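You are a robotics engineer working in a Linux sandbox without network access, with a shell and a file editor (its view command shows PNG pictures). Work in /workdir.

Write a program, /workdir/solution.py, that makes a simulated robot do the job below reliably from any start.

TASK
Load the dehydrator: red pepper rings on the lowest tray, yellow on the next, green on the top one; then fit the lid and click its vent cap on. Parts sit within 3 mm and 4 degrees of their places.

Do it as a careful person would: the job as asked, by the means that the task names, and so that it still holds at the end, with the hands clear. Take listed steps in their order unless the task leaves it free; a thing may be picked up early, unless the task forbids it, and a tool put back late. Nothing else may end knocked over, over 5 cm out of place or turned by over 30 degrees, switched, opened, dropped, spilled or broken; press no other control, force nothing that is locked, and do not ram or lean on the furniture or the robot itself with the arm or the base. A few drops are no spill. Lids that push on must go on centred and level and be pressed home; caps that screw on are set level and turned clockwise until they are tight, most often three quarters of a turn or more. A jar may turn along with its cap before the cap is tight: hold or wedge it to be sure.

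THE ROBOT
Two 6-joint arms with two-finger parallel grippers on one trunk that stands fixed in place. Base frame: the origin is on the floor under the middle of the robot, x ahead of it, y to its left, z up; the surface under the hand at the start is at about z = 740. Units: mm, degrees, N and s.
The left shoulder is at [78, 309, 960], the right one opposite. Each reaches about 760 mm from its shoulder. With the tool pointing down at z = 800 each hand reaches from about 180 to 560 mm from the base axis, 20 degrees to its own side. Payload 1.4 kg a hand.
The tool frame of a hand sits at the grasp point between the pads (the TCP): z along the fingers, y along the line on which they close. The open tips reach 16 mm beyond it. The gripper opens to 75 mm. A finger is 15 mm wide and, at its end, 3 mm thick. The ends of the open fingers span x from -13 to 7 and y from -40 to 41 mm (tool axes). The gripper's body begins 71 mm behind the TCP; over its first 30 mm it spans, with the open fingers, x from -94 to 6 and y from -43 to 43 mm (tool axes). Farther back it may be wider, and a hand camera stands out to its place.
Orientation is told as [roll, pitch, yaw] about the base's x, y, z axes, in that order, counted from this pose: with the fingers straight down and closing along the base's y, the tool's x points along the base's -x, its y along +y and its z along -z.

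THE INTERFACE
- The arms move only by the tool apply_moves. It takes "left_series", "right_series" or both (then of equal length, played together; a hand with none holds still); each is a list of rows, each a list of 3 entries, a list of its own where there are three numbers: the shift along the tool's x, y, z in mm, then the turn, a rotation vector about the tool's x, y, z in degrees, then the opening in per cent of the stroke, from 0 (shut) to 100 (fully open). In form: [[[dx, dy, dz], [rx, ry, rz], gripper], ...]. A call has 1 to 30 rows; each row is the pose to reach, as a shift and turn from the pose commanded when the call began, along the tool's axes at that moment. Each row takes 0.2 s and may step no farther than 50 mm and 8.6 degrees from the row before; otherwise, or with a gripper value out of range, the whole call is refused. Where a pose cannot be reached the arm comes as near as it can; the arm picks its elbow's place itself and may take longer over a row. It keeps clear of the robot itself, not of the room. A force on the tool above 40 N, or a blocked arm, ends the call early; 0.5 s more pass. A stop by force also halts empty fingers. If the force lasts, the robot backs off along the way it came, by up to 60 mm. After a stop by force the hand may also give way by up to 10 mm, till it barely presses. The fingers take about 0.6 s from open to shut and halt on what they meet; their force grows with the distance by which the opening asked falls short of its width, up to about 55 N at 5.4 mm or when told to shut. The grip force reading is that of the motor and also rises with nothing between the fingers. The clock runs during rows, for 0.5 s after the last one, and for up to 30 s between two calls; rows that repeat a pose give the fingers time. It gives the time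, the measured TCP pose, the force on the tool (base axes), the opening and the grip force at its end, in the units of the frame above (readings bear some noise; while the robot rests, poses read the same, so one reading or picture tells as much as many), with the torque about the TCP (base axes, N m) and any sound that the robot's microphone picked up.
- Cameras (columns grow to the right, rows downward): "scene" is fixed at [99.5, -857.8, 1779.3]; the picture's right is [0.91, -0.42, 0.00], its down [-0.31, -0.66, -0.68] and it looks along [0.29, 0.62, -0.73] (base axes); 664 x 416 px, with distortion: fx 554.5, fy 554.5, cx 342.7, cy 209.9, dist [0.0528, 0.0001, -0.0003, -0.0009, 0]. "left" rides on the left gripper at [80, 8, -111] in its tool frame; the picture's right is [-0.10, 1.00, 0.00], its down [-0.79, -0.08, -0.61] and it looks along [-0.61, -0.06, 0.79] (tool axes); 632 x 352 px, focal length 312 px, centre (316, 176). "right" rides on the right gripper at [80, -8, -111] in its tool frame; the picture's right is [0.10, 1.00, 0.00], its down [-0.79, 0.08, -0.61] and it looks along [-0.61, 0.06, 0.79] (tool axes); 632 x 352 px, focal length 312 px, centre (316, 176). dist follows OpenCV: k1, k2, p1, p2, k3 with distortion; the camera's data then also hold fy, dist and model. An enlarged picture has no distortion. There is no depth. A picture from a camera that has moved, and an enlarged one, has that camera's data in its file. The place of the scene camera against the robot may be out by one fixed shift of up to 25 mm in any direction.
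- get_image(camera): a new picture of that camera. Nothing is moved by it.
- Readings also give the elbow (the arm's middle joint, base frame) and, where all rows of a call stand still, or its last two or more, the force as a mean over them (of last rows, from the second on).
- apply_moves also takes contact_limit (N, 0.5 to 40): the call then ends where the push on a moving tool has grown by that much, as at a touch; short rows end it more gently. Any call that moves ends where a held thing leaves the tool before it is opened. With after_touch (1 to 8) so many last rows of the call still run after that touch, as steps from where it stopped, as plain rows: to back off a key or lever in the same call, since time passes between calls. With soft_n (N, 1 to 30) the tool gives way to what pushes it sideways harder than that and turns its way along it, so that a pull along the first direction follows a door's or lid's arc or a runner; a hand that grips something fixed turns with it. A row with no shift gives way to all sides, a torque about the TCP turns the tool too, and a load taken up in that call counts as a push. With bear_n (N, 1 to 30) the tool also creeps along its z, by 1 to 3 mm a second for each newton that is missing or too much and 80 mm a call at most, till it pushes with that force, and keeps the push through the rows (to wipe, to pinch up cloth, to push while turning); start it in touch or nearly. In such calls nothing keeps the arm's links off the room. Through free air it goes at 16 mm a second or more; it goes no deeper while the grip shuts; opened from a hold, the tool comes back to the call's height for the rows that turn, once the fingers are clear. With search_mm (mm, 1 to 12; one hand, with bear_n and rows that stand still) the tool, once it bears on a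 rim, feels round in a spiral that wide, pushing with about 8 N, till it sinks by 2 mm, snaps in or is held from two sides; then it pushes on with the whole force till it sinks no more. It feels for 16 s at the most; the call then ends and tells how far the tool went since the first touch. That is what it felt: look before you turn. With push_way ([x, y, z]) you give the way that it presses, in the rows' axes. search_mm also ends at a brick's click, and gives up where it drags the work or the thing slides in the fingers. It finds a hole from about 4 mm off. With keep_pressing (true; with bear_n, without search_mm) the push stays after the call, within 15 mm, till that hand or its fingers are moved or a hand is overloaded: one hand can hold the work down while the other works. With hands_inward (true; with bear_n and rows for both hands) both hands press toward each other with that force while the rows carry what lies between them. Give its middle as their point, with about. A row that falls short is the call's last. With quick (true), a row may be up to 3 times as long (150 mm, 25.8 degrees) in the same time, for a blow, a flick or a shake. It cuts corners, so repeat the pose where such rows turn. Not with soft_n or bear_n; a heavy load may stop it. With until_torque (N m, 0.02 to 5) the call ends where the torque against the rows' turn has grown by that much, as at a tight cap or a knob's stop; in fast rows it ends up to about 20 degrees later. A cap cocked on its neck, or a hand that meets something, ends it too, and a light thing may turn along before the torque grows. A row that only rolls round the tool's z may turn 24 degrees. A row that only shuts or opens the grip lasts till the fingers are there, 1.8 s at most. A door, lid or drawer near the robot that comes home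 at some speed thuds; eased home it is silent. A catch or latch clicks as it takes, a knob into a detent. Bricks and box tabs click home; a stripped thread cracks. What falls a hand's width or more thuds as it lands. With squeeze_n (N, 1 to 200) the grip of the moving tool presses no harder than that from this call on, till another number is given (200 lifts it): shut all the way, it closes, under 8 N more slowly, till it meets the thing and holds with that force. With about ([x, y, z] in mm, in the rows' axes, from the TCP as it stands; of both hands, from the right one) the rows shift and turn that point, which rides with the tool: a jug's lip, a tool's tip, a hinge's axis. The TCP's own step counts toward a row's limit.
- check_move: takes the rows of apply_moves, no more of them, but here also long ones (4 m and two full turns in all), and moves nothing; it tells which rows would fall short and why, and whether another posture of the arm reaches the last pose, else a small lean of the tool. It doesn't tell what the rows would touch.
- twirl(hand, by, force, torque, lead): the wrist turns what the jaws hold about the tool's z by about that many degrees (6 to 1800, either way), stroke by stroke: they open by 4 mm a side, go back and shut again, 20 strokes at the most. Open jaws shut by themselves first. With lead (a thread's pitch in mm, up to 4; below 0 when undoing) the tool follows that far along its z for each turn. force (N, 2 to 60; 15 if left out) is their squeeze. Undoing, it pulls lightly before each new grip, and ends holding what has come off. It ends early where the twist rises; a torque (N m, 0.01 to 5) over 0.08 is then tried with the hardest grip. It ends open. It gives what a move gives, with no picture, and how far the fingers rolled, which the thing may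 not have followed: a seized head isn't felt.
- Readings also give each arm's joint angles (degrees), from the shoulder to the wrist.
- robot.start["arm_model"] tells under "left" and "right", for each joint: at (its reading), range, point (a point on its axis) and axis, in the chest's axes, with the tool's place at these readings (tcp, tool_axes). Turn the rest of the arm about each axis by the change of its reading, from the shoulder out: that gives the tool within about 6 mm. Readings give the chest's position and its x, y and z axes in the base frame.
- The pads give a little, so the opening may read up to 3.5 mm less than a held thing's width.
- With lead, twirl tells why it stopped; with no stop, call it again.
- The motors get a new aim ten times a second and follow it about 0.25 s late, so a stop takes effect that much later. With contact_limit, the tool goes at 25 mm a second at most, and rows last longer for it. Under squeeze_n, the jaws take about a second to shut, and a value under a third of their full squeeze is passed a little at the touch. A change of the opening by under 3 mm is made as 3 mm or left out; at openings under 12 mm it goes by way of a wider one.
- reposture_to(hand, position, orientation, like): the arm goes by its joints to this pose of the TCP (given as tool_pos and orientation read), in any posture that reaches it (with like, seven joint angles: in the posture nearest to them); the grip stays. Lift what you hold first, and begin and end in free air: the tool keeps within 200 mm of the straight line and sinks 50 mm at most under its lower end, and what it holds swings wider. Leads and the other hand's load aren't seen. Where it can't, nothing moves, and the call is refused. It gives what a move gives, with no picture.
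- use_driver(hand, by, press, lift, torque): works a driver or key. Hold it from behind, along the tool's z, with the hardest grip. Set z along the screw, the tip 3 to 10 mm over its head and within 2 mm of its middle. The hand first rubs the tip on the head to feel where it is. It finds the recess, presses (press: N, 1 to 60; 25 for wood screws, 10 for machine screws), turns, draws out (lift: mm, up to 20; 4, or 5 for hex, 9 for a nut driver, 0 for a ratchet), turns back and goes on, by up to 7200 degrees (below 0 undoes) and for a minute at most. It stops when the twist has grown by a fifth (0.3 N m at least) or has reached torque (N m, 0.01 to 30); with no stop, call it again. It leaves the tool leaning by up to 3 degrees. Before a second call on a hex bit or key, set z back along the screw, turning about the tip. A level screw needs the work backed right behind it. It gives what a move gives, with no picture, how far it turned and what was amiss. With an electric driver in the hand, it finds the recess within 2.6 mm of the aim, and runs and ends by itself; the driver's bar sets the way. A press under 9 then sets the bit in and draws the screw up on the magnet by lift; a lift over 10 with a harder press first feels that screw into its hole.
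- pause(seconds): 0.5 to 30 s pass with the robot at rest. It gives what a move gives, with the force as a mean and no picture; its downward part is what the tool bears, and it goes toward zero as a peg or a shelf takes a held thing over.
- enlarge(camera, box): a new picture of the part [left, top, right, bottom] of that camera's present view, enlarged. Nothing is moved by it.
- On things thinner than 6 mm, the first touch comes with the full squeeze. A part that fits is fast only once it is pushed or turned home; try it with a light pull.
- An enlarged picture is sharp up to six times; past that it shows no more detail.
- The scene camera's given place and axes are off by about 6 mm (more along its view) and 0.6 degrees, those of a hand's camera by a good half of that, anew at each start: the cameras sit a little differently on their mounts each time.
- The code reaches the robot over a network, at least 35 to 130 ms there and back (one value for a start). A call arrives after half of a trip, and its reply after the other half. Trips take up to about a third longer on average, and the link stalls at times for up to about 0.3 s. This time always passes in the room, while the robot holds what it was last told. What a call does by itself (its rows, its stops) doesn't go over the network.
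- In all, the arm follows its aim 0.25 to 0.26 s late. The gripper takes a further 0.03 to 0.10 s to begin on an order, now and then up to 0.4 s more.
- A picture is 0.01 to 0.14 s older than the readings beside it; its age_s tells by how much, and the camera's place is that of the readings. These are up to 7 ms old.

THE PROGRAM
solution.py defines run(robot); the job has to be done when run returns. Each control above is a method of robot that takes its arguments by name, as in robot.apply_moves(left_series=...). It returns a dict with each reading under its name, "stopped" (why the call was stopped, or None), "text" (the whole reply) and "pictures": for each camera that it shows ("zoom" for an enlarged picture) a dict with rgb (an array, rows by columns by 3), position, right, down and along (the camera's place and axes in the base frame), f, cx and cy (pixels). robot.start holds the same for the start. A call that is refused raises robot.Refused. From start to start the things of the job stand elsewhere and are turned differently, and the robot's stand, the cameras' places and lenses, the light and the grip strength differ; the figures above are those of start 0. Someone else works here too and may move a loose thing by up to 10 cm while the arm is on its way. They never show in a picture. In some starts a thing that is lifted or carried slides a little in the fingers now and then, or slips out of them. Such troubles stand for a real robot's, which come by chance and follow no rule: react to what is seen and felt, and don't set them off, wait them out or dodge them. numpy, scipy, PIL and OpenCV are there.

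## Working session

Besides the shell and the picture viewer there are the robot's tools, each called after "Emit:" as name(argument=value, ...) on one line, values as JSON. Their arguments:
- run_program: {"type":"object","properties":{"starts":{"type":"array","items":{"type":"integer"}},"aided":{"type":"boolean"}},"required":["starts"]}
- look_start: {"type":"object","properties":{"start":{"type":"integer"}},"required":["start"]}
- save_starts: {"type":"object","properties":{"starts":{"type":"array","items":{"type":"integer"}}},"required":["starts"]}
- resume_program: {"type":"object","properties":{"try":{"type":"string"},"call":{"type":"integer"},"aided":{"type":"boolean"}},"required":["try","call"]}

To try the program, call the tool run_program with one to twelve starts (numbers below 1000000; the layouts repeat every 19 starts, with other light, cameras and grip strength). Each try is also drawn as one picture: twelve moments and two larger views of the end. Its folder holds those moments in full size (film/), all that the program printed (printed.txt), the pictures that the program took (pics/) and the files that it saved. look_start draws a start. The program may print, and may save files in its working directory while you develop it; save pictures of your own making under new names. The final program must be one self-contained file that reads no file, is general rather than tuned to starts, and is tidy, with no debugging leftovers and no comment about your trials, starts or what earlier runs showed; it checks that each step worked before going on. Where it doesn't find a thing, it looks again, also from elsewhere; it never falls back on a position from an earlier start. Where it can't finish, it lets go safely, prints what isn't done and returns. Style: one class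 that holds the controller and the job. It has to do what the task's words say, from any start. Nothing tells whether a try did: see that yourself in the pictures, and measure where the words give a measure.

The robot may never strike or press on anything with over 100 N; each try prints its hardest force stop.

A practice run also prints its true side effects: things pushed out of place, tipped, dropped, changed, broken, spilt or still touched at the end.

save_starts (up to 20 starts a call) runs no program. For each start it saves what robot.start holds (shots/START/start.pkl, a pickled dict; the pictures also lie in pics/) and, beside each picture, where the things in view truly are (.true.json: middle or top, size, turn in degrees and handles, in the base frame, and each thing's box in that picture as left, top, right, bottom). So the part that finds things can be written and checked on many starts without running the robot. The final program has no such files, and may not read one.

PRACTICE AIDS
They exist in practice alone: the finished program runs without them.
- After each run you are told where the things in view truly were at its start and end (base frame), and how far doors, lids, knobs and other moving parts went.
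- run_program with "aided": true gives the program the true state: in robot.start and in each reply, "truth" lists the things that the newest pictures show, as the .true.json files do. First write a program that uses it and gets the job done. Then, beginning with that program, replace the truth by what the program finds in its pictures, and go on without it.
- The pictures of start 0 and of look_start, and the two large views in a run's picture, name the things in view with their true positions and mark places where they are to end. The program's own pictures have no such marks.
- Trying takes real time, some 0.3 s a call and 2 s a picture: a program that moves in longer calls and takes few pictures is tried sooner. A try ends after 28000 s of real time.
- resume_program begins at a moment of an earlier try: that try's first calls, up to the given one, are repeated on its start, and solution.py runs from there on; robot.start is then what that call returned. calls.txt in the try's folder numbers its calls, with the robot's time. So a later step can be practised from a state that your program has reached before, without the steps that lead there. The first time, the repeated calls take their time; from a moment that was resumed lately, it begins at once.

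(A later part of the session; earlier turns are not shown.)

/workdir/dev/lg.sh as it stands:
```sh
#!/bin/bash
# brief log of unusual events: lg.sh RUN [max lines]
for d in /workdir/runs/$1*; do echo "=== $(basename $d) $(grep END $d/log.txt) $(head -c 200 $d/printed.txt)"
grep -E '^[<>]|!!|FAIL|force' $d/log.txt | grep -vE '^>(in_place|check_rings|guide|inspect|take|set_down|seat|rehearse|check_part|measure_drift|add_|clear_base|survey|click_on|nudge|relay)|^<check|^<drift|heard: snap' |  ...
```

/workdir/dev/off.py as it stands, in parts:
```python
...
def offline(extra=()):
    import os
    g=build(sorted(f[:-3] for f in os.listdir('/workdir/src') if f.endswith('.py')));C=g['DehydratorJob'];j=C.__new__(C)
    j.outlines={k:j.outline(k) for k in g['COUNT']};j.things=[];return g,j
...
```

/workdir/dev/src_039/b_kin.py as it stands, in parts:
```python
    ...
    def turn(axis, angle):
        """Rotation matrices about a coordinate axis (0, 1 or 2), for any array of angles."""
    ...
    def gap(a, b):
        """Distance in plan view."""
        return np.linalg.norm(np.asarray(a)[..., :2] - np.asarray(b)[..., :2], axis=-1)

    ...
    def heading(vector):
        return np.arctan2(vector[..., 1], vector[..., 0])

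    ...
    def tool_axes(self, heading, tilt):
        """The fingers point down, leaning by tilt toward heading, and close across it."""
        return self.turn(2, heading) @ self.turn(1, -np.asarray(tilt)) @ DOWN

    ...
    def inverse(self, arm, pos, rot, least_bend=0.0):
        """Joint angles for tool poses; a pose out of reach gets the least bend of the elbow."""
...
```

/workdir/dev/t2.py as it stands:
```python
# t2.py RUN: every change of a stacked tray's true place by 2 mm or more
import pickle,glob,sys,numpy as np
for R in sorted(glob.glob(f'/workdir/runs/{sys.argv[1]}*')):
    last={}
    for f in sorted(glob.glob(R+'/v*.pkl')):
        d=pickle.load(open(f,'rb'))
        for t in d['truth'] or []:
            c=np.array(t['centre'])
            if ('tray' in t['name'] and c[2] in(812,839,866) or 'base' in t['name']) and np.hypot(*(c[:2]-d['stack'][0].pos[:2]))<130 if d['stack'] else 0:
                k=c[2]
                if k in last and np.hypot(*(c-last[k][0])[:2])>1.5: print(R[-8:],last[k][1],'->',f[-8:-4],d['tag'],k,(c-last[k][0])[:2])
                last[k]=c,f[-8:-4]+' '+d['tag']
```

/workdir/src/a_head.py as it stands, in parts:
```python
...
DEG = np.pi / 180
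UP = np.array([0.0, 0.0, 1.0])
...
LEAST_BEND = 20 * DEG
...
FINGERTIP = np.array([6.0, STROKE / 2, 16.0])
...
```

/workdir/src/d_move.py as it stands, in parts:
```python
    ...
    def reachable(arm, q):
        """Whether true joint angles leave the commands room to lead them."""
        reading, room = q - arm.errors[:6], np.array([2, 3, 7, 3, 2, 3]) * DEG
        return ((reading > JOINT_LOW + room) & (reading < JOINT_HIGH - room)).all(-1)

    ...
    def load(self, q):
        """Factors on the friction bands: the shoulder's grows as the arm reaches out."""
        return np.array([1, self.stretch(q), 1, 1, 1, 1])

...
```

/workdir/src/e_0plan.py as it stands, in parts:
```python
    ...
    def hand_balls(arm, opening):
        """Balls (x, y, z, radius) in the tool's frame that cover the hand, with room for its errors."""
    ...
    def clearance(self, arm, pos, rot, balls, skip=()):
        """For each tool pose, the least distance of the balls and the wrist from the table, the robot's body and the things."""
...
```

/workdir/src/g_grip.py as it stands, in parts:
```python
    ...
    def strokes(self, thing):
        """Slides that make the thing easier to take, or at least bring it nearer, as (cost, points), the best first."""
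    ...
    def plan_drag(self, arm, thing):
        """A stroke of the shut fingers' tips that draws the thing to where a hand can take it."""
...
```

Emit:
run_program(starts=[57,59,61,63,66,67,68,70,73,74], aided=true)

```text
start 57: the program ran to its end; ended at 1493 s after 653 calls; force stops 0; side effects: none; picture: runs/041_start57/film.png
truly, at the start (base frame, mm): dehydrator base middle [513.0, 168.0, 771.0], turned -90.0 degrees; drying tray middle [374.0, 406.0, 757.0], turned -4.0 degrees; red pepper ring middle [420.0, -213.0, 758.0], turned 95.0 degrees; red pepper ring middle [327.0, -104.0, 758.0], turned 25.0 degrees; red pepper ring middle [515.0, -211.0, 758.0], turned -164.0 degrees; red pepper ring middle [331.0, 30.0, 758.0], turned -35.0 degrees; drying tray middle [408.0, 646.0, 757.0], turned 7.0 degrees; yellow pepper ring middle [684.0, 164.0, 748.0], turned 42.0 degrees; yellow pepper ring middle [459.0, -300.0, 758.0], turned -155.0 degrees; yellow pepper ring middle [376.0, -375.0, 748.0], turned -81.0 degrees; yellow pepper ring middle [546.0, -372.0, 748.0], turned -77.0 degrees; drying tray middle [619.0, 422.0, 757.0], turned 5.0 degrees; green pepper ring middle [683.0, 56.0, 748.0], turned -60.0 degrees; green pepper ring middle [333.0, -275.0, 758.0], turned 35.0 degrees; green pepper ring middle [413.0, -58.0, 758.0], turned 1.0 degrees; green pepper ring middle [500.0, -133.0, 758.0], turned 165.0 degrees
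truly, at the end (base frame, mm): dehydrator base middle [513.0, 168.0, 771.0], turned -90.0 degrees; drying tray middle [513.0, 168.0, 812.0], turned -39.0 degrees; red pepper ring middle [550.0, 129.0, 807.0], turned 90.0 degrees; red pepper ring middle [474.0, 207.0, 807.0], turned 91.0 degrees; red pepper ring middle [551.0, 207.0, 807.0], turned 180.0 degrees; red pepper ring middle [475.0, 129.0, 807.0], turned -1.0 degrees; drying tray middle [512.0, 167.0, 839.0], turned -60.0 degrees; yellow pepper ring middle [684.0, 164.0, 748.0], turned 42.0 degrees; yellow pepper ring middle [474.0, 206.0, 834.0], turned -91.0 degrees; yellow pepper ring middle [474.0, 129.0, 834.0], turned 0.0 degrees; yellow pepper ring middle [552.0, 207.0, 834.0], turned -91.0 degrees; drying tray middle [619.0, 422.0, 757.0], turned 5.0 degrees; green pepper ring middle [628.0, -10.0, 748.0], turned -73.0 degrees; green pepper ring middle [333.0, -275.0, 758.0], turned 35.0 degrees; green pepper ring middle [413.0, -58.0, 758.0], turned 1.0 degrees; green pepper ring middle [500.0, -133.0, 758.0], turned 165.0 degrees
Stopped: the yellow rings could not all be laid. Not done: lay the yellow rings; fit the tray for the green rings; lay the green rings; fit the lid; click the vent cap on.

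start 59: the program ran to its end; ended at 1929 s after 946 calls; force stops 0; side effects: none; picture: runs/041_start59/film.png
truly, at the start (base frame, mm): dehydrator base middle [440.0, 220.0, 771.0], turned -87.0 degrees; drying tray middle [277.0, 454.0, 757.0], turned 3.0 degrees; red pepper ring middle [325.0, -150.0, 758.0], turned 10.0 degrees; red pepper ring middle [239.0, -64.0, 758.0], turned 23.0 degrees; red pepper ring middle [411.0, -149.0, 758.0], turned 73.0 degrees; red pepper ring middle [252.0, 51.0, 758.0], turned -102.0 degrees; drying tray middle [308.0, 696.0, 757.0], turned 7.0 degrees; yellow pepper ring middle [326.0, 21.0, 758.0], turned 82.0 degrees; yellow pepper ring middle [336.0, -332.0, 748.0], turned 41.0 degrees; yellow pepper ring middle [238.0, -148.0, 758.0], turned 36.0 degrees; yellow pepper ring middle [438.0, -276.0, 758.0], turned 114.0 degrees; drying tray middle [528.0, 509.0, 757.0], turned -11.0 degrees; green pepper ring middle [437.0, -49.0, 758.0], turned 106.0 degrees; green pepper ring middle [304.0, -233.0, 758.0], turned 151.0 degrees; green pepper ring middle [471.0, 48.0, 755.0], turned -178.0 degrees; green pepper ring middle [328.0, -62.0, 758.0], turned 65.0 degrees
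truly, at the end (base frame, mm): dehydrator base middle [440.0, 220.0, 771.0], turned -87.0 degrees; drying tray middle [440.0, 220.0, 812.0], turned -56.0 degrees; red pepper ring middle [403.0, 179.0, 807.0], turned -178.0 degrees; red pepper ring middle [482.0, 183.0, 807.0], turned 1.0 degrees; red pepper ring middle [476.0, 260.0, 807.0], turned 93.0 degrees; red pepper ring middle [400.0, 255.0, 807.0], turned -86.0 degrees; drying tray middle [440.0, 220.0, 839.0], turned -57.0 degrees; yellow pepper ring middle [399.0, 256.0, 834.0], turned 92.0 degrees; yellow pepper ring middle [404.0, 180.0, 834.0], turned -177.0 degrees; yellow pepper ring middle [482.0, 183.0, 834.0], turned -87.0 degrees; yellow pepper ring middle [477.0, 262.0, 834.0], turned -87.0 degrees; drying tray middle [440.0, 220.0, 866.0], turned -47.0 degrees; green pepper ring middle [481.0, 183.0, 861.0], turned 93.0 degrees; green pepper ring middle [476.0, 261.0, 861.0], turned -86.0 degrees; green pepper ring middle [403.0, 179.0, 861.0], turned 3.0 degrees; green pepper ring middle [400.0, 256.0, 861.0], turned 92.0 degrees

start 61: the program ran to its end; ended at 1450 s after 771 calls; force stops 0; side effects: none; picture: runs/041_start61/film.png
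truly, at the start (base frame, mm): dehydrator base middle [454.0, 262.0, 771.0], turned -95.0 degrees; drying tray middle [275.0, 519.0, 757.0], turned 5.0 degrees; red pepper ring middle [355.0, -89.0, 758.0], turned -171.0 degrees; red pepper ring middle [230.0, -15.0, 758.0], turned 24.0 degrees; red pepper ring middle [561.0, 88.0, 748.0], turned -54.0 degrees; red pepper ring middle [228.0, 71.0, 758.0], turned 54.0 degrees; drying tray middle [396.0, 772.0, 757.0], turned 94.0 degrees; yellow pepper ring middle [316.0, 71.0, 758.0], turned 83.0 degrees; yellow pepper ring middle [272.0, -189.0, 758.0], turned -46.0 degrees; yellow pepper ring middle [273.0, -94.0, 758.0], turned 81.0 degrees; yellow pepper ring middle [428.0, -129.0, 758.0], turned -77.0 degrees; drying tray middle [499.0, 500.0, 757.0], turned -1.0 degrees; green pepper ring middle [442.0, -19.0, 758.0], turned -151.0 degrees; green pepper ring middle [322.0, -290.0, 748.0], turned -13.0 degrees; green pepper ring middle [402.0, 73.0, 758.0], turned 79.0 degrees; green pepper ring middle [318.0, -12.0, 758.0], turned 66.0 degrees
truly, at the end (base frame, mm): dehydrator base middle [454.0, 262.0, 771.0], turned -95.0 degrees; drying tray middle [454.0, 262.0, 812.0], turned -55.0 degrees; red pepper ring middle [412.0, 227.0, 807.0], turned -96.0 degrees; red pepper ring middle [489.0, 221.0, 807.0], turned 177.0 degrees; red pepper ring middle [496.0, 298.0, 807.0], turned -5.0 degrees; red pepper ring middle [418.0, 304.0, 807.0], turned 85.0 degrees; drying tray middle [455.0, 263.0, 866.0], turned 36.0 degrees; yellow pepper ring middle [419.0, 304.0, 834.0], turned 84.0 degrees; yellow pepper ring middle [490.0, 221.0, 834.0], turned -5.0 degrees; yellow pepper ring middle [413.0, 228.0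, 834.0], turned 175.0 degrees; yellow pepper ring middle [496.0, 298.0, 834.0], turned -4.0 degrees; drying tray middle [454.0, 262.0, 839.0], turned -24.0 degrees; green pepper ring middle [490.0, 220.0, 861.0], turned 176.0 degrees; green pepper ring middle [497.0, 298.0, 861.0], turned 86.0 degrees; green pepper ring middle [420.0, 304.0, 861.0], turned 85.0 degrees; green pepper ring middle [414.0, 228.0, 861.0], turned 176.0 degrees

start 63: the program ran to its end; ended at 2083 s after 1016 calls; force stops 0; side effects: none; picture: runs/041_start63/film.png
truly, at the start (base frame, mm): dehydrator base middle [509.0, 362.0, 771.0], turned -89.0 degrees; drying tray middle [393.0, 613.0, 757.0], turned 0.0 degrees; red pepper ring middle [635.0, 190.0, 748.0], turned -65.0 degrees; red pepper ring middle [345.0, 95.0, 758.0], turned 23.0 degrees; red pepper ring middle [427.0, -183.0, 748.0], turned 82.0 degrees; red pepper ring middle [345.0, 181.0, 758.0], turned 53.0 degrees; drying tray middle [408.0, 846.0, 757.0], turned 7.0 degrees; yellow pepper ring middle [534.0, 138.0, 758.0], turned 65.0 degrees; yellow pepper ring middle [430.0, -77.0, 758.0], turned 25.0 degrees; yellow pepper ring middle [401.0, 4.0, 758.0], turned 98.0 degrees; yellow pepper ring middle [517.0, -78.0, 758.0], turned 40.0 degrees; drying tray middle [626.0, 630.0, 757.0], turned 14.0 degrees; green pepper ring middle [640.0, -166.0, 748.0], turned 50.0 degrees; green pepper ring middle [351.0, -144.0, 754.0], turned -12.0 degrees; green pepper ring middle [668.0, 345.0, 748.0], turned -29.0 degrees; green pepper ring middle [433.0, 96.0, 758.0], turned 64.0 degrees
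truly, at the end (base frame, mm): dehydrator base middle [509.0, 362.0, 771.0], turned -89.0 degrees; drying tray middle [508.0, 362.0, 812.0], turned -28.0 degrees; red pepper ring middle [471.0, 322.0, 807.0], turned -90.0 degrees; red pepper ring middle [546.0, 402.0, 807.0], turned -89.0 degrees; red pepper ring middle [547.0, 324.0, 807.0], turned 92.0 degrees; red pepper ring middle [469.0, 401.0, 807.0], turned 91.0 degrees; drying tray middle [509.0, 362.0, 839.0], turned -38.0 degrees; yellow pepper ring middle [469.0, 400.0, 834.0], turned 90.0 degrees; yellow pepper ring middle [547.0, 402.0, 834.0], turned 92.0 degrees; yellow pepper ring middle [471.0, 323.0, 834.0], turned -179.0 degrees; yellow pepper ring middle [548.0, 325.0, 834.0], turned 92.0 degrees; drying tray middle [508.0, 363.0, 866.0], turned -29.0 degrees; green pepper ring middle [547.0, 326.0, 861.0], turned -178.0 degrees; green pepper ring middle [547.0, 404.0, 861.0], turned 90.0 degrees; green pepper ring middle [470.0, 324.0, 861.0], turned 1.0 degrees; green pepper ring middle [469.0, 401.0, 861.0], turned 90.0 degrees

start 66: the program ran to its end; ended at 1580 s after 814 calls; force stops 0; side effects: none; picture: runs/041_start66/film.png
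truly, at the start (base frame, mm): dehydrator base middle [460.0, 206.0, 771.0], turned 1.0 degrees; drying tray middle [271.0, 435.0, 757.0], turned 1.0 degrees; red pepper ring middle [330.0, -145.0, 758.0], turned 9.0 degrees; red pepper ring middle [244.0, -58.0, 758.0], turned 23.0 degrees; red pepper ring middle [409.0, -335.0, 748.0], turned -48.0 degrees; red pepper ring middle [410.0, 21.0, 758.0], turned -177.0 degrees; drying tray middle [376.0, 724.0, 757.0], turned -93.0 degrees; yellow pepper ring middle [332.0, 26.0, 758.0], turned 81.0 degrees; yellow pepper ring middle [289.0, -233.0, 758.0], turned -85.0 degrees; yellow pepper ring middle [242.0, -142.0, 758.0], turned 35.0 degrees; yellow pepper ring middle [429.0, -155.0, 758.0], turned 124.0 degrees; drying tray middle [503.0, 445.0, 757.0], turned 1.0 degrees; green pepper ring middle [566.0, 43.0, 748.0], turned 161.0 degrees; green pepper ring middle [308.0, -331.0, 748.0], turned 135.0 degrees; green pepper ring middle [424.0, -65.0, 758.0], turned 89.0 degrees; green pepper ring middle [333.0, -57.0, 758.0], turned 64.0 degrees
truly, at the end (base frame, mm): dehydrator base middle [460.0, 206.0, 771.0], turned 1.0 degrees; drying tray middle [460.0, 207.0, 812.0], turned -41.0 degrees; red pepper ring middle [500.0, 170.0, 807.0], turned 90.0 degrees; red pepper ring middle [421.0, 245.0, 807.0], turned 92.0 degrees; red pepper ring middle [498.0, 246.0, 807.0], turned -88.0 degrees; red pepper ring middle [423.0, 168.0, 807.0], turned 179.0 degrees; drying tray middle [461.0, 207.0, 866.0], turned -149.0 degrees; yellow pepper ring middle [421.0, 245.0, 834.0], turned 90.0 degrees; yellow pepper ring middle [422.0, 168.0, 834.0], turned -89.0 degrees; yellow pepper ring middle [499.0, 169.0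, 834.0], turned 90.0 degrees; yellow pepper ring middle [498.0, 246.0, 834.0], turned -179.0 degrees; drying tray middle [460.0, 207.0, 839.0], turned -28.0 degrees; green pepper ring middle [499.0, 247.0, 861.0], turned -178.0 degrees; green pepper ring middle [423.0, 167.0, 861.0], turned -177.0 degrees; green pepper ring middle [500.0, 169.0, 861.0], turned 91.0 degrees; green pepper ring middle [421.0, 243.0, 861.0], turned 90.0 degrees

start 67: the program ran to its end; ended at 1608 s after 840 calls; force stops 0; side effects: none; picture: runs/041_start67/film.png
truly, at the start (base frame, mm): dehydrator base middle [441.0, 212.0, 771.0], turned -82.0 degrees; drying tray middle [343.0, 463.0, 757.0], turned 0.0 degrees; red pepper ring middle [602.0, -291.0, 748.0], turned -5.0 degrees; red pepper ring middle [289.0, -64.0, 758.0], turned 23.0 degrees; red pepper ring middle [410.0, -335.0, 748.0], turned -91.0 degrees; red pepper ring middle [289.0, 22.0, 758.0], turned 53.0 degrees; drying tray middle [358.0, 696.0, 757.0], turned 7.0 degrees; yellow pepper ring middle [376.0, 21.0, 758.0], turned 82.0 degrees; yellow pepper ring middle [375.0, -235.0, 758.0], turned 26.0 degrees; yellow pepper ring middle [394.0, -150.0, 758.0], turned 151.0 degrees; yellow pepper ring middle [491.0, -249.0, 758.0], turned 117.0 degrees; drying tray middle [576.0, 480.0, 757.0], turned 14.0 degrees; green pepper ring middle [461.0, 29.0, 758.0], turned 60.0 degrees; green pepper ring middle [475.0, -94.0, 758.0], turned -104.0 degrees; green pepper ring middle [628.0, 83.0, 748.0], turned -37.0 degrees; green pepper ring middle [398.0, -59.0, 758.0], turned 161.0 degrees
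truly, at the end (base frame, mm): dehydrator base middle [441.0, 212.0, 771.0], turned -82.0 degrees; drying tray middle [442.0, 212.0, 812.0], turned -42.0 degrees; red pepper ring middle [486.0, 179.0, 807.0], turned 98.0 degrees; red pepper ring middle [399.0, 245.0, 807.0], turned 98.0 degrees; red pepper ring middle [476.0, 256.0, 807.0], turned -82.0 degrees; red pepper ring middle [409.0, 169.0, 807.0], turned 98.0 degrees; drying tray middle [442.0, 213.0, 839.0], turned -53.0 degrees; yellow pepper ring middle [398.0, 246.0, 834.0], turned 96.0 degrees; yellow pepper ring middle [474.0, 256.0, 834.0], turned 97.0 degrees; yellow pepper ring middle [486.0, 179.0, 834.0], turned -173.0 degrees; yellow pepper ring middle [409.0, 169.0, 834.0], turned -172.0 degrees; drying tray middle [441.0, 211.0, 866.0], turned -22.0 degrees; green pepper ring middle [398.0, 244.0, 861.0], turned -173.0 degrees; green pepper ring middle [475.0, 255.0, 861.0], turned -83.0 degrees; green pepper ring middle [408.0, 167.0, 861.0], turned 8.0 degrees; green pepper ring middle [486.0, 177.0, 861.0], turned -172.0 degrees

start 68: the program ran to its end; ended at 1555 s after 791 calls; force stops 0; side effects: none; picture: runs/041_start68/film.png
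truly, at the start (base frame, mm): dehydrator base middle [463.0, 218.0, 771.0], turned -90.0 degrees; drying tray middle [339.0, 442.0, 757.0], turned 0.0 degrees; red pepper ring middle [431.0, -51.0, 758.0], turned 121.0 degrees; red pepper ring middle [343.0, -55.0, 758.0], turned 23.0 degrees; red pepper ring middle [349.0, -135.0, 758.0], turned 5.0 degrees; red pepper ring middle [404.0, 35.0, 758.0], turned 63.0 degrees; drying tray middle [385.0, 694.0, 757.0], turned 4.0 degrees; yellow pepper ring middle [646.0, 88.0, 748.0], turned 100.0 degrees; yellow pepper ring middle [458.0, -258.0, 758.0], turned 75.0 degrees; yellow pepper ring middle [312.0, -334.0, 748.0], turned -123.0 degrees; yellow pepper ring middle [638.0, -307.0, 748.0], turned -179.0 degrees; drying tray middle [576.0, 480.0, 757.0], turned 14.0 degrees; green pepper ring middle [425.0, -152.0, 758.0], turned -59.0 degrees; green pepper ring middle [341.0, -226.0, 758.0], turned 32.0 degrees; green pepper ring middle [502.0, 56.0, 758.0], turned 121.0 degrees; green pepper ring middle [513.0, -148.0, 758.0], turned 51.0 degrees
truly, at the end (base frame, mm): dehydrator base middle [463.0, 218.0, 771.0], turned -90.0 degrees; drying tray middle [463.0, 219.0, 812.0], turned -40.0 degrees; red pepper ring middle [501.0, 258.0, 807.0], turned 90.0 degrees; red pepper ring middle [425.0, 258.0, 807.0], turned 90.0 degrees; red pepper ring middle [501.0, 181.0, 807.0], turned 0.0 degrees; red pepper ring middle [424.0, 180.0, 807.0], turned 90.0 degrees; drying tray middle [463.0, 219.0, 839.0], turned -60.0 degrees; yellow pepper ring middle [501.0, 257.0, 834.0], turned 90.0 degrees; yellow pepper ring middle [426.0, 179.0, 834.0], turned 180.0 degrees; yellow pepper ring middle [425.0,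 257.0, 834.0], turned -90.0 degrees; yellow pepper ring middle [503.0, 179.0, 834.0], turned -179.0 degrees; drying tray middle [463.0, 219.0, 866.0], turned -20.0 degrees; green pepper ring middle [501.0, 258.0, 861.0], turned 0.0 degrees; green pepper ring middle [501.0, 180.0, 861.0], turned 90.0 degrees; green pepper ring middle [424.0, 180.0, 861.0], turned -88.0 degrees; green pepper ring middle [423.0, 257.0, 861.0], turned 91.0 degrees

start 70: the program ran to its end; ended at 1534 s after 802 calls; force stops 0; side effects: none; picture: runs/041_start70/film.png
truly, at the start (base frame, mm): dehydrator base middle [413.0, 268.0, 771.0], turned -90.0 degrees; drying tray middle [303.0, 510.0, 757.0], turned 4.0 degrees; red pepper ring middle [322.0, -78.0, 758.0], turned 8.0 degrees; red pepper ring middle [435.0, 17.0, 758.0], turned -87.0 degrees; red pepper ring middle [466.0, -81.0, 755.0], turned -165.0 degrees; red pepper ring middle [444.0, 98.0, 758.0], turned -110.0 degrees; drying tray middle [308.0, 746.0, 757.0], turned 7.0 degrees; yellow pepper ring middle [586.0, 228.0, 748.0], turned 22.0 degrees; yellow pepper ring middle [374.0, -284.0, 748.0], turned -155.0 degrees; yellow pepper ring middle [255.0, -148.0, 758.0], turned 83.0 degrees; yellow pepper ring middle [498.0, -238.0, 748.0], turned 113.0 degrees; drying tray middle [623.0, 638.0, 757.0], turned -179.0 degrees; green pepper ring middle [540.0, 69.0, 748.0], turned 162.0 degrees; green pepper ring middle [246.0, -265.0, 748.0], turned -133.0 degrees; green pepper ring middle [329.0, 93.0, 758.0], turned -175.0 degrees; green pepper ring middle [307.0, 15.0, 758.0], turned -20.0 degrees
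truly, at the end (base frame, mm): dehydrator base middle [413.0, 268.0, 771.0], turned -90.0 degrees; drying tray middle [414.0, 268.0, 812.0], turned -30.0 degrees; red pepper ring middle [376.0, 229.0, 807.0], turned 90.0 degrees; red pepper ring middle [453.0, 229.0, 807.0], turned -89.0 degrees; red pepper ring middle [453.0, 307.0, 807.0], turned -91.0 degrees; red pepper ring middle [374.0, 306.0, 807.0], turned -92.0 degrees; drying tray middle [413.0, 267.0, 839.0], turned -50.0 degrees; yellow pepper ring middle [375.0, 306.0, 834.0], turned 89.0 degrees; yellow pepper ring middle [453.0, 228.0, 834.0], turned -90.0 degrees; yellow pepper ring middle [375.0, 228.0, 834.0], turned 178.0 degrees; yellow pepper ring middle [453.0, 307.0, 834.0], turned -90.0 degrees; drying tray middle [414.0, 267.0, 866.0], turned 148.0 degrees; green pepper ring middle [375.0, 229.0, 861.0], turned 91.0 degrees; green pepper ring middle [453.0, 306.0, 861.0], turned -1.0 degrees; green pepper ring middle [451.0, 228.0, 861.0], turned -180.0 degrees; green pepper ring middle [376.0, 306.0, 861.0], turned -2.0 degrees

start 73: the program ran to its end; ended at 1450 s after 788 calls; force stops 0; side effects: none; picture: runs/041_start73/film.png
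truly, at the start (base frame, mm): dehydrator base middle [480.0, 260.0, 771.0], turned -89.0 degrees; drying tray middle [321.0, 511.0, 757.0], turned -4.0 degrees; red pepper ring middle [375.0, -100.0, 758.0], turned 10.0 degrees; red pepper ring middle [289.0, -14.0, 758.0], turned 23.0 degrees; red pepper ring middle [461.0, -99.0, 758.0], turned 73.0 degrees; red pepper ring middle [289.0, 72.0, 758.0], turned 53.0 degrees; drying tray middle [363.0, 739.0, 757.0], turned 2.0 degrees; yellow pepper ring middle [593.0, 82.0, 748.0], turned 94.0 degrees; yellow pepper ring middle [375.0, -185.0, 758.0], turned 26.0 degrees; yellow pepper ring middle [292.0, -284.0, 748.0], turned -179.0 degrees; yellow pepper ring middle [451.0, -291.0, 748.0], turned -89.0 degrees; drying tray middle [563.0, 556.0, 757.0], turned -4.0 degrees; green pepper ring middle [275.0, 224.0, 748.0], turned -12.0 degrees; green pepper ring middle [288.0, -185.0, 758.0], turned 33.0 degrees; green pepper ring middle [503.0, 96.0, 758.0], turned 167.0 degrees; green pepper ring middle [378.0, -12.0, 758.0], turned 65.0 degrees
truly, at the end (base frame, mm): dehydrator base middle [480.0, 260.0, 771.0], turned -89.0 degrees; drying tray middle [481.0, 260.0, 812.0], turned -49.0 degrees; red pepper ring middle [520.0, 221.0, 807.0], turned 2.0 degrees; red pepper ring middle [443.0, 221.0, 807.0], turned 92.0 degrees; red pepper ring middle [519.0, 299.0, 807.0], turned 90.0 degrees; red pepper ring middle [441.0, 298.0, 807.0], turned 91.0 degrees; drying tray middle [481.0, 259.0, 839.0], turned -59.0 degrees; yellow pepper ring middle [520.0, 220.0, 834.0], turned 89.0 degrees; yellow pepper ring middle [519.0, 298.0, 834.0], turned 91.0 degrees; yellow pepper ring middle [441.0, 299.0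, 834.0], turned -90.0 degrees; yellow pepper ring middle [443.0, 221.0, 834.0], turned 1.0 degrees; drying tray middle [480.0, 260.0, 866.0], turned -39.0 degrees; green pepper ring middle [442.0, 221.0, 861.0], turned 90.0 degrees; green pepper ring middle [519.0, 299.0, 861.0], turned 90.0 degrees; green pepper ring middle [520.0, 221.0, 861.0], turned -90.0 degrees; green pepper ring middle [442.0, 298.0, 861.0], turned 89.0 degrees

start 74: the program ran to its end; ended at 1605 s after 847 calls; force stops 0; side effects: none; picture: runs/041_start74/film.png
truly, at the start (base frame, mm): dehydrator base middle [413.0, 218.0, 771.0], turned -90.0 degrees; drying tray middle [288.0, 448.0, 757.0], turned -3.0 degrees; red pepper ring middle [337.0, -114.0, 758.0], turned -101.0 degrees; red pepper ring middle [409.0, 59.0, 758.0], turned -10.0 degrees; red pepper ring middle [462.0, -323.0, 748.0], turned 1.0 degrees; red pepper ring middle [430.0, -153.0, 758.0], turned -143.0 degrees; drying tray middle [266.0, 704.0, 757.0], turned 67.0 degrees; yellow pepper ring middle [578.0, 86.0, 748.0], turned 165.0 degrees; yellow pepper ring middle [325.0, -235.0, 758.0], turned 26.0 degrees; yellow pepper ring middle [238.0, -148.0, 758.0], turned 36.0 degrees; yellow pepper ring middle [324.0, -329.0, 748.0], turned 163.0 degrees; drying tray middle [536.0, 573.0, 757.0], turned -4.0 degrees; green pepper ring middle [411.0, -64.0, 758.0], turned 12.0 degrees; green pepper ring middle [238.0, -235.0, 758.0], turned 33.0 degrees; green pepper ring middle [498.0, 61.0, 748.0], turned -69.0 degrees; green pepper ring middle [319.0, -21.0, 758.0], turned 179.0 degrees
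truly, at the end (base frame, mm): dehydrator base middle [413.0, 218.0, 771.0], turned -90.0 degrees; drying tray middle [413.0, 219.0, 812.0], turned -39.0 degrees; red pepper ring middle [374.0, 179.0, 807.0], turned -91.0 degrees; red pepper ring middle [374.0, 257.0, 807.0], turned 90.0 degrees; red pepper ring middle [452.0, 180.0, 807.0], turned -179.0 degrees; red pepper ring middle [451.0, 257.0, 807.0], turned -90.0 degrees; drying tray middle [413.0, 218.0, 839.0], turned 0.0 degrees; yellow pepper ring middle [453.0, 179.0, 834.0], turned 90.0 degrees; yellow pepper ring middle [452.0, 257.0, 834.0], turned 89.0 degrees; yellow pepper ring middle [374.0, 256.0, 834.0], turned -1.0 degrees; yellow pepper ring middle [375.0, 180.0, 834.0], turned -90.0 degrees; drying tray middle [413.0, 218.0, 866.0], turned -39.0 degrees; green pepper ring middle [452.0, 179.0, 861.0], turned 0.0 degrees; green pepper ring middle [451.0, 257.0, 861.0], turned 90.0 degrees; green pepper ring middle [374.0, 180.0, 861.0], turned 90.0 degrees; green pepper ring middle [374.0, 256.0, 861.0], turned -179.0 degrees
```

```bash
cd /workdir/dev; python3 ev.py 041; python3 t2.py 041; ./lg.sh 041 10 | grep -v "set_down FAILED"; sed -n 1,60p ../runs/041_start57/log.txt | cut -c1-165
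```

```text
041_start57 tray[2] 1.4/1 red[4] 1.9/1 yellow[3] 0.9/1
041_start59 tray[3] 0.0/1 red[4] 2.0/2 yellow[4] 1.2/1 green[4] 1.2/1
041_start61 tray[3] 1.4/1 red[4] 1.2/2 yellow[4] 1.8/1 green[4] 2.5/1
041_start63 tray[3] 1.4/1 red[4] 1.6/1 yellow[4] 1.3/1 green[4] 2.7/1
041_start66 tray[3] 1.4/2 red[4] 2.3/2 yellow[4] 1.6/1 green[4] 1.6/2
041_start67 tray[3] 1.4/1 red[4] 1.9/0 yellow[4] 1.4/2 green[4] 2.2/1 lid[1] 0.0/0
041_start68 tray[3] 1.0/0 red[4] 2.1/0 yellow[4] 1.9/1 green[4] 1.4/2
041_start70 tray[3] 1.4/2 red[4] 1.9/2 yellow[4] 1.6/2 green[4] 2.1/2
041_start73 tray[3] 1.4/0 red[4] 1.3/1 yellow[4] 1.8/2 green[4] 1.6/2
041_start74 tray[3] 1.0/1 red[4] 0.9/1 yellow[4] 1.3/1 green[4] 0.9/1
_start66 v080 guide -> v081 check_rings 812.0 [0. 2.]
_start66 v146 nudge -> v147 measure_drift 839.0 [-1.  2.]
_start67 v230 nudge -> v231 measure_drift 866.0 [ 0. -2.]
_start74 v052 nudge -> v053 measure_drift 812.0 [0. 2.]
=== 041_start57 END 653 1493.3 257.515285686 Stopped: the yellow rings could not all be laid. Not done: lay the yellow rings; fit the tray for the green rings; lay the green rings; fit the lid; click the vent cap on.
>drag 115 green [674.3  61.7 755.9] yaw 30.5 lean 1.3 cost 12.0 tilt 35
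   refit v50 green [674.3  61.7 755.9] yaw 30.5 lean 1.3 d [ 1.  -4.2  2.2] m 0.38 s 0.78 FAIL | true [683.  56. 756.] -60.0 0
<relay FAILED
<take FAILED
<relay FAILED
<relay FAILED
<relay FAILED
<in_place FAILED
<relay FAILED
<relay FAILED
=== 041_start59 END 946 1928.5 182.960753257 
>set_aside 250 left
<in_place FAILED
  !! STOPPED 577 apply_moves stopped in row 13 (left hand): the held thing left the tool; the commanded pose is now the measured one
    mv 578 l dq [ 0.  -3.2 -3.3  6.5 -0.  -0. ] err [-0.   -0.01 -0.04 -0.28 -0.03  0.  ] xyz [1.3 0.5 0.4] FAIL
>set_aside 579 left
<take FAILED
   refit v307 green [471.3  44.8 758. ] yaw -1.2 lean 16.3 d [-4.  -1.6  0.6] m 0.31 s 1.00 FAIL | true [471.  48. 763.] -178.0 16
  !! STOPPED 834 apply_moves stopped in row 9 (left hand): the held thing left the tool; the commanded pose is now the measured one
    mv 835 l dq [ 0.  -2.7 -4.3  7.  -0.   0. ] err [ 0.    0.37  0.35 -0.56  0.   -0.  ] xyz [-0.1  0.2 -4.4] FAIL
>set_aside 836 left
=== 041_start61 END 771 1449.6 107.068928822 
=== 041_start63 END 1016 2083.2 222.360271213 
>drag 99 green [677.7 343.  755.8] yaw -28.8 lean 1.3 cost 33.1 tilt 30
>drag 114 green [649.  272.  754.1] yaw -10.9 lean 0.8 cost 27.7 tilt 15
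<in_place FAILED
   refit v264 tray [637.3 628.  775.7] yaw 0.0 lean 0.2 d [1.4 0.6 0.4] m 0.09 s 0.78 FAIL | true [688. 693. 774.] 14.0 0
   refit v264 tray [637.3 628.  775.7] yaw 0.0 lean 0.2 d [ 6.1 -8.6 -0.1] m 0.12 s 0.77 FAIL | true [688. 693. 774.] 14.0 0
<take FAILED
>drag 627 tray [700.  690.9 776.2] yaw 0.0 lean 0.3 cost 15.0 tilt 35
   refit v307 green [489.6 400.5 911.5] yaw 1.3 lean 24.5 d [ 0.1 -0.2  0.2] m 0.34 s 0.77 FAIL | true [471. 402. 913.] 91.0 0
=== 041_start66 END 814 1579.8 108.81743499 
=== 041_start67 END 840 1607.8 121.732274066 
   refit v173 yellow [ 397.1 -238.   766.9] yaw 25.7 lean 1.3 d [-0.7 -1.8  3.5] m 0.35 s 1.00 FAIL | true [ 375. -235.  766.] 26.0 0
=== 041_start68 END 791 1554.9 128.661234263 
=== 041_start70 END 802 1533.9 103.730440847 
=== 041_start73 END 788 1450.5 103.53354527 
   refit v285 green [520.9  90.4 760.7] yaw -13.7 lean 2.0 d [-5.7 -0.6  0.9] m 0.36 s 1.00 FAIL | true [503.  96. 766.] 167.0 0
=== 041_start74 END 847 1604.8 115.440782006 
   refit v60 red [390.2 260.  854.9] yaw 89.8 lean 30.2 d [ 0.1  0.2 -0.6] m 0.41 s 0.77 FAIL | true [372. 255. 856.] 90.0 1
  !! TEXT 666 apply_moves ["left hand out of reach, approached as far as the arm can: row 6 (row 6: the arm would meet the robot's body; short by 5.0 
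    mv 667 l dq [-0.2  1.3  0.8 -1.6 -0.6  0.2] err [ 0.   -0.85 -0.48  1.05  0.59  0.08] xyz [1.7 0.1 9.6] FAIL
<take FAILED
>survey 39
CHECKPOINT survey call 99 time 256.9
table [ 231.27 -429.3   923.27  790.7 ] card 726.2725184231115 board [ 258.   29.  281. -328.  554. -310.  531.   46.]
  thing base [499.3 174.7 802. ] yaw 0.0 lean 0.0
  thing lid [ 739.7 -214.9  775.6] yaw 0.0 lean 0.6
  thing green [402.1 -55.4 763.5] yaw 3.0 lean 0.4
  thing green [ 497.9 -121.4  757.2] yaw -13.1 lean 0.5
  thing yellow [ 454.9 -295.8  764.5] yaw 26.1 lean 0.2
  thing red [ 515.8 -200.8  757.9] yaw 18.4 lean 0.5
  thing red [ 414.5 -209.4  763.9] yaw 7.6 lean 0.3
  thing green [ 329.7 -273.4  763.8] yaw 37.4 lean 0.1
  thing red [ 317.  -103.2  762.7] yaw 26.1 lean 0.5
  thing green [671.2  67.4 754.5] yaw 30.6 lean 0.8
  thing yellow [688.7 174.4 757.8] yaw -47.5 lean 2.2
  thing red [319.3  33.5 763.1] yaw -31.4 lean 1.6
  thing tray [614.7 432.5 781.6] yaw -0.0 lean 0.9
  thing cap [297.8 198.4 757.1] yaw 16.9 lean 0.6
  thing tray [355.5 412.1 774.3] yaw -0.0 lean 0.6
  thing tray [385.2 657.  775.1] yaw -0.0 lean 1.2
  thing yellow [ 543.7 -363.9  756.3] yaw 16.2 lean 0.5
  thing yellow [ 374.3 -372.4  756.3] yaw 10.8 lean 0.5
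   refit v43 base [498.9 175.9 802.4] yaw 0.0 lean 0.1 d [-0.4  1.2  0.4] m 0.97 s 0.84  | true [513. 168. 802.] -90.0 0
   refit v44 base [499.5 175.9 803.2] yaw -0.0 lean 0.1 d [0.2 1.2 1.3] m 0.96 s 0.86  | true [513. 168. 802.] -90.0 0
   refit v45 base [499.1 174.  803.3] yaw -0.0 lean 0.1 d [-0.2 -0.7  1.4] m 0.97 s 0.86  | true [513. 168. 802.] -90.0 0
   refit v46 base [499.4 173.9 803.7] yaw -0.0 lean 0.1 d [ 0.2 -0.8  1.7] m 0.96 s 0.86  | true [513. 168. 802.] -90.0 0
>add_part 109 tray
>check_part 109 tray
   refit v47 base [498.9 173.5 802.1] yaw -179.5 lean 0.1 d [-0.4 -1.2  0.2] m 0.99 s 0.88  | true [513. 168. 802.] -90.0 0
>clear_base 111
>relay 111 green [671.2  67.4 754.5] yaw 30.6 lean 0.8
>inspect 111 left green [671.2  67.4 754.5] yaw 30.6 lean 0.8
>inspect 113 left green [678.9  60.2 758.5] yaw 30.4 lean 1.2
>drag 115 green [674.3  61.7 755.9] yaw 30.5 lean 1.3 cost 12.0 tilt 35
   refit v50 green [674.3  61.7 755.9] yaw 30.5 lean 1.3 d [ 1.  -4.2  2.2] m 0.38 s 0.78 FAIL | true [683.  56. 756.] -60.0 0
   refit v50 green [676.6  55.2 760.7] yaw 31.0 lean 1.1 d [-0.  0.  0.] m 0.87 s 0.75  | true [683.  56. 756.] -60.0 0
   refit v51 green [678.7  57.2 758.9] yaw 31.1 lean 1.3 d [ 2.   2.1 -1.8] m 0.78 s 0.80  | true [683.  56. 756.] -60.0 0
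   settle 0 moves [0.3 0.3 2.6] [-0.6 -1.7 -0. ]
>inspect 130 left green [586.7 -19.9 758.9] yaw 31.1 lean 1.3
>relay 132 yellow [672.1 171.  757.3] yaw -47.0 lean 1.0
>inspect 132 left yellow [672.1 171.  757.3] yaw -47.0 lean 1.0
<relay FAILED
CHECKPOINT 1_clear_base call 134 time 352.8
>measure_drift 134
   refit v54 base [499.2 174.9 801.4] yaw -179.5 lean 0.1 d [ 0.3  1.3 -0.7] m 0.99 s 0.77  | true [513. 168. 802.] -90.0 0
   refit v55 base [499.4 175.4 801.6] yaw -179.5 lean 0.1 d [ 0.5  1.9 -0.5] m 0.99 s 0.77  | true [513. 168. 802.] -90.0 0
<drift base [0. 0.] [0. 0.]
>inspect 140 left tray [355.5 412.1 774.3] yaw -0.0 lean 0.6
>rehearse 142 cost 1.8 tilt 5
   refit v57 base [499.7 174.5 802.3] yaw -179.5 lean 0.1 d [0.8 1.  0.2] m 0.99 s 0.75  | true [513. 168. 802.] -90.0 0
   refit v58 base [499.2 174.1 802.4] yaw -179.5 lean 0.1 d [-0.4 -0.4  0. ] m 0.99 s 0.73  | true [513. 168. 802.] -90.0 0
>take 147 left tray [355.3 414.6 773.7] yaw -0.0 lean 0.6 cost 1.8 tilt 5
   refit v59 tray [355.6 415.8 773.7] yaw -2.6 lean 0.9 d [0.3 1.2 0. ] m 0.90 s 0.72  | true [374. 406. 774.] -4.0 0
   refit v60 tray [355.9 414.7 773.6] yaw -2.7 lean 0.6 d [ 0.3 -1.1 -0.1] m 0.88 s 0.70  | true [374. 406. 774.] -4.0 0
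   settle 0 moves [-0.5 -0.3 -0.4] [0.1 0.  0. ]
   grip 153 0 -> 33.0 27.1
   refit v61 tray [353.6 413.6 810.3] yaw -2.6 lean 0.9 d [-0.4 -0.  -0.2] m 0.84 s 0.65  | true [372. 404. 811.] -3.0 0
   refit v62 tray [498.2 174.3 865.3] yaw -39.9 lean 0.6 d [-0.  0.  0.] m 0.79 s 0.65  | true [512. 168. 865.] -40.0 1
>seat 157 left tray [499.2 174.1 829.4] yaw -39.5 lean 0.0
   settle 3 moves [ 0.4  0.1 -0.5] [-0.2 -0.1  0.9]
   refit v63 tray [498.8 174.4 829. ] yaw -38.3 lean 0.1 d [-0.1 -0.   0. ] m 0.83 s 0.65  | true [513. 169. 829.] -39.0 0
```

```bash
cd /workdir/dev; cat > s16.py <<'E'
from off import *
g,j=offline();globals().update(g)
R='/workdir/runs/041_start57/'
vars(j).update(pickle.load(open(R+'ck_1_clear_base.pkl','rb')));ring=min(j.things,key=lambda t:j.gap(t.pos,(672,171)));print(ring.pos,j.base.pos,j.card_foot)
arm=j.left;p0=ring.pos.copy()
toward, tilt, roll = np.array(list(itertools.product(range(-90, 91, 9), range(5, 66, 5), range(-110, 111, 11)))).T * DEG
for room in (4,0):
  g['STACK_ROOM']=room
  for dx in (-8,-4,0,4,8):
    ring.pos=p0+(dx,0,0);t0=time.time();p=j.plan_drag(arm,ring)
    rot = j.tool_axes(j.heading(ring.pos - arm.axis) + toward, tilt) @ j.turn(2, toward - roll)
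    tip = FINGERTIP[2] * rot[..., 2] - np.outer(FINGERTIP[0] * abs(rot[:, 2, 0]) - 14, UP)
    pos=ring.pos-tip+4*UP;q=j.inverse(arm,pos,rot);ok=j.reachable(arm,q)&(q[:,2]>LEAST_BEND)&j.reachable(arm,j.inverse(arm,pos+15*UP,rot))
    c=j.clearance(arm,pos[ok]+4*UP,rot[ok],j.hand_balls(arm,0.),[ring]);k=np.argsort(-c)[:2]
    print(room,dx,p and round(p.cost,1),p and p.path[-1],[(round(s[0],1),(s[1][-1]-s[1][0])[:2].round()) for s in j.strokes(ring)][:3],'best room',[(c[i].round(1),np.degrees([toward[ok][i],tilt[ok][i],roll[ok][i]])) for i in k])
E
python3 s16.py
```

```text
[675.52 169.13 755.23] [498.91 173.54 802.15] 726.2725184231115
4 -8 15.9 [-20.84 118.18   0.  ] [(np.float64(8.2), array([14., 79.])), (np.float64(8.6), array([-21., 118.])), (np.float64(9.6), array([ 21., 118.]))] best room [(np.float64(6.7), array([ 9., 30., 33.])), (np.float64(5.3), array([-45.,  50.,  55.]))]
4 -4 17.2 [-13.89  78.78   0.  ] [(np.float64(8.1), array([14., 79.])), (np.float64(9.6), array([-21., 118.])), (np.float64(10.5), array([-14.,  79.]))] best room [(np.float64(7.1), array([-36.,  45.,  44.])), (np.float64(4.5), array([-18.,  35.,  33.]))]
4 0 None None [(np.float64(7.9), array([14., 79.])), (np.float64(9.0), array([-21., 118.])), (np.float64(9.5), array([-14.,  79.]))] best room [(np.float64(7.7), array([-18.,  35.,  33.])), (np.float64(7.1), array([-36.,  45.,  44.]))]
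4 4 21.0 [-13.89  78.78   0.  ] [(np.float64(7.6), array([ 9., 49.])), (np.float64(8.4), array([-21., 118.])), (np.float64(8.4), array([-14.,  79.]))] best room [(np.float64(7.4), array([-27.,  40.,  44.])), (np.float64(7.1), array([-36.,  45.,  44.]))]
4 8 21.6 [-13.89  78.78   0.  ] [(np.float64(7.4), array([-14.,  79.])), (np.float64(8.7), array([-21., 118.])), (np.float64(13.4), array([-108., -129.]))] best room [(np.float64(7.4), array([-27.,  40.,  44.])), (np.float64(7.1), array([-36.,  45.,  55.]))]
0 -8 15.6 [-20.84 118.18   0.  ] [(np.float64(7.1), array([14., 79.])), (np.float64(8.6), array([-21., 118.])), (np.float64(9.6), array([ 21., 118.]))] best room [(np.float64(7.9), array([ 9., 30., 33.])), (np.float64(7.1), array([-36.,  45.,  44.]))]
0 -4 15.6 [-13.89  78.78   0.  ] [(np.float64(7.5), array([14., 79.])), (np.float64(8.2), array([ 9., 49.])), (np.float64(9.2), array([-14.,  79.]))] best room [(np.float64(7.7), array([-18.,  35.,  33.])), (np.float64(7.1), array([-36.,  45.,  44.]))]
0 0 20.0 [-13.89  78.78   0.  ] [(np.float64(7.0), array([14., 79.])), (np.float64(7.3), array([ 9., 49.])), (np.float64(8.0), array([-14.,  79.]))] best room [(np.float64(7.7), array([-18.,  35.,  33.])), (np.float64(7.4), array([-27.,  40.,  44.]))]
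0 4 18.4 [-13.89  78.78   0.  ] [(np.float64(7.0), array([-14.,  79.])), (np.float64(7.1), array([ 9., 49.])), (np.float64(8.4), array([-21., 118.]))] best room [(np.float64(7.4), array([-27.,  40.,  44.])), (np.float64(7.2), array([-18.,  35.,  44.]))]
0 8 19.5 [-13.89  78.78   0.  ] [(np.float64(7.3), array([-14.,  79.])), (np.float64(8.7), array([-21., 118.])), (np.float64(11.0), array([-60., 104.]))] best room [(np.float64(7.4), array([-27.,  40.,  44.])), (np.float64(7.3), array([-27.,  40.,  55.]))]
```

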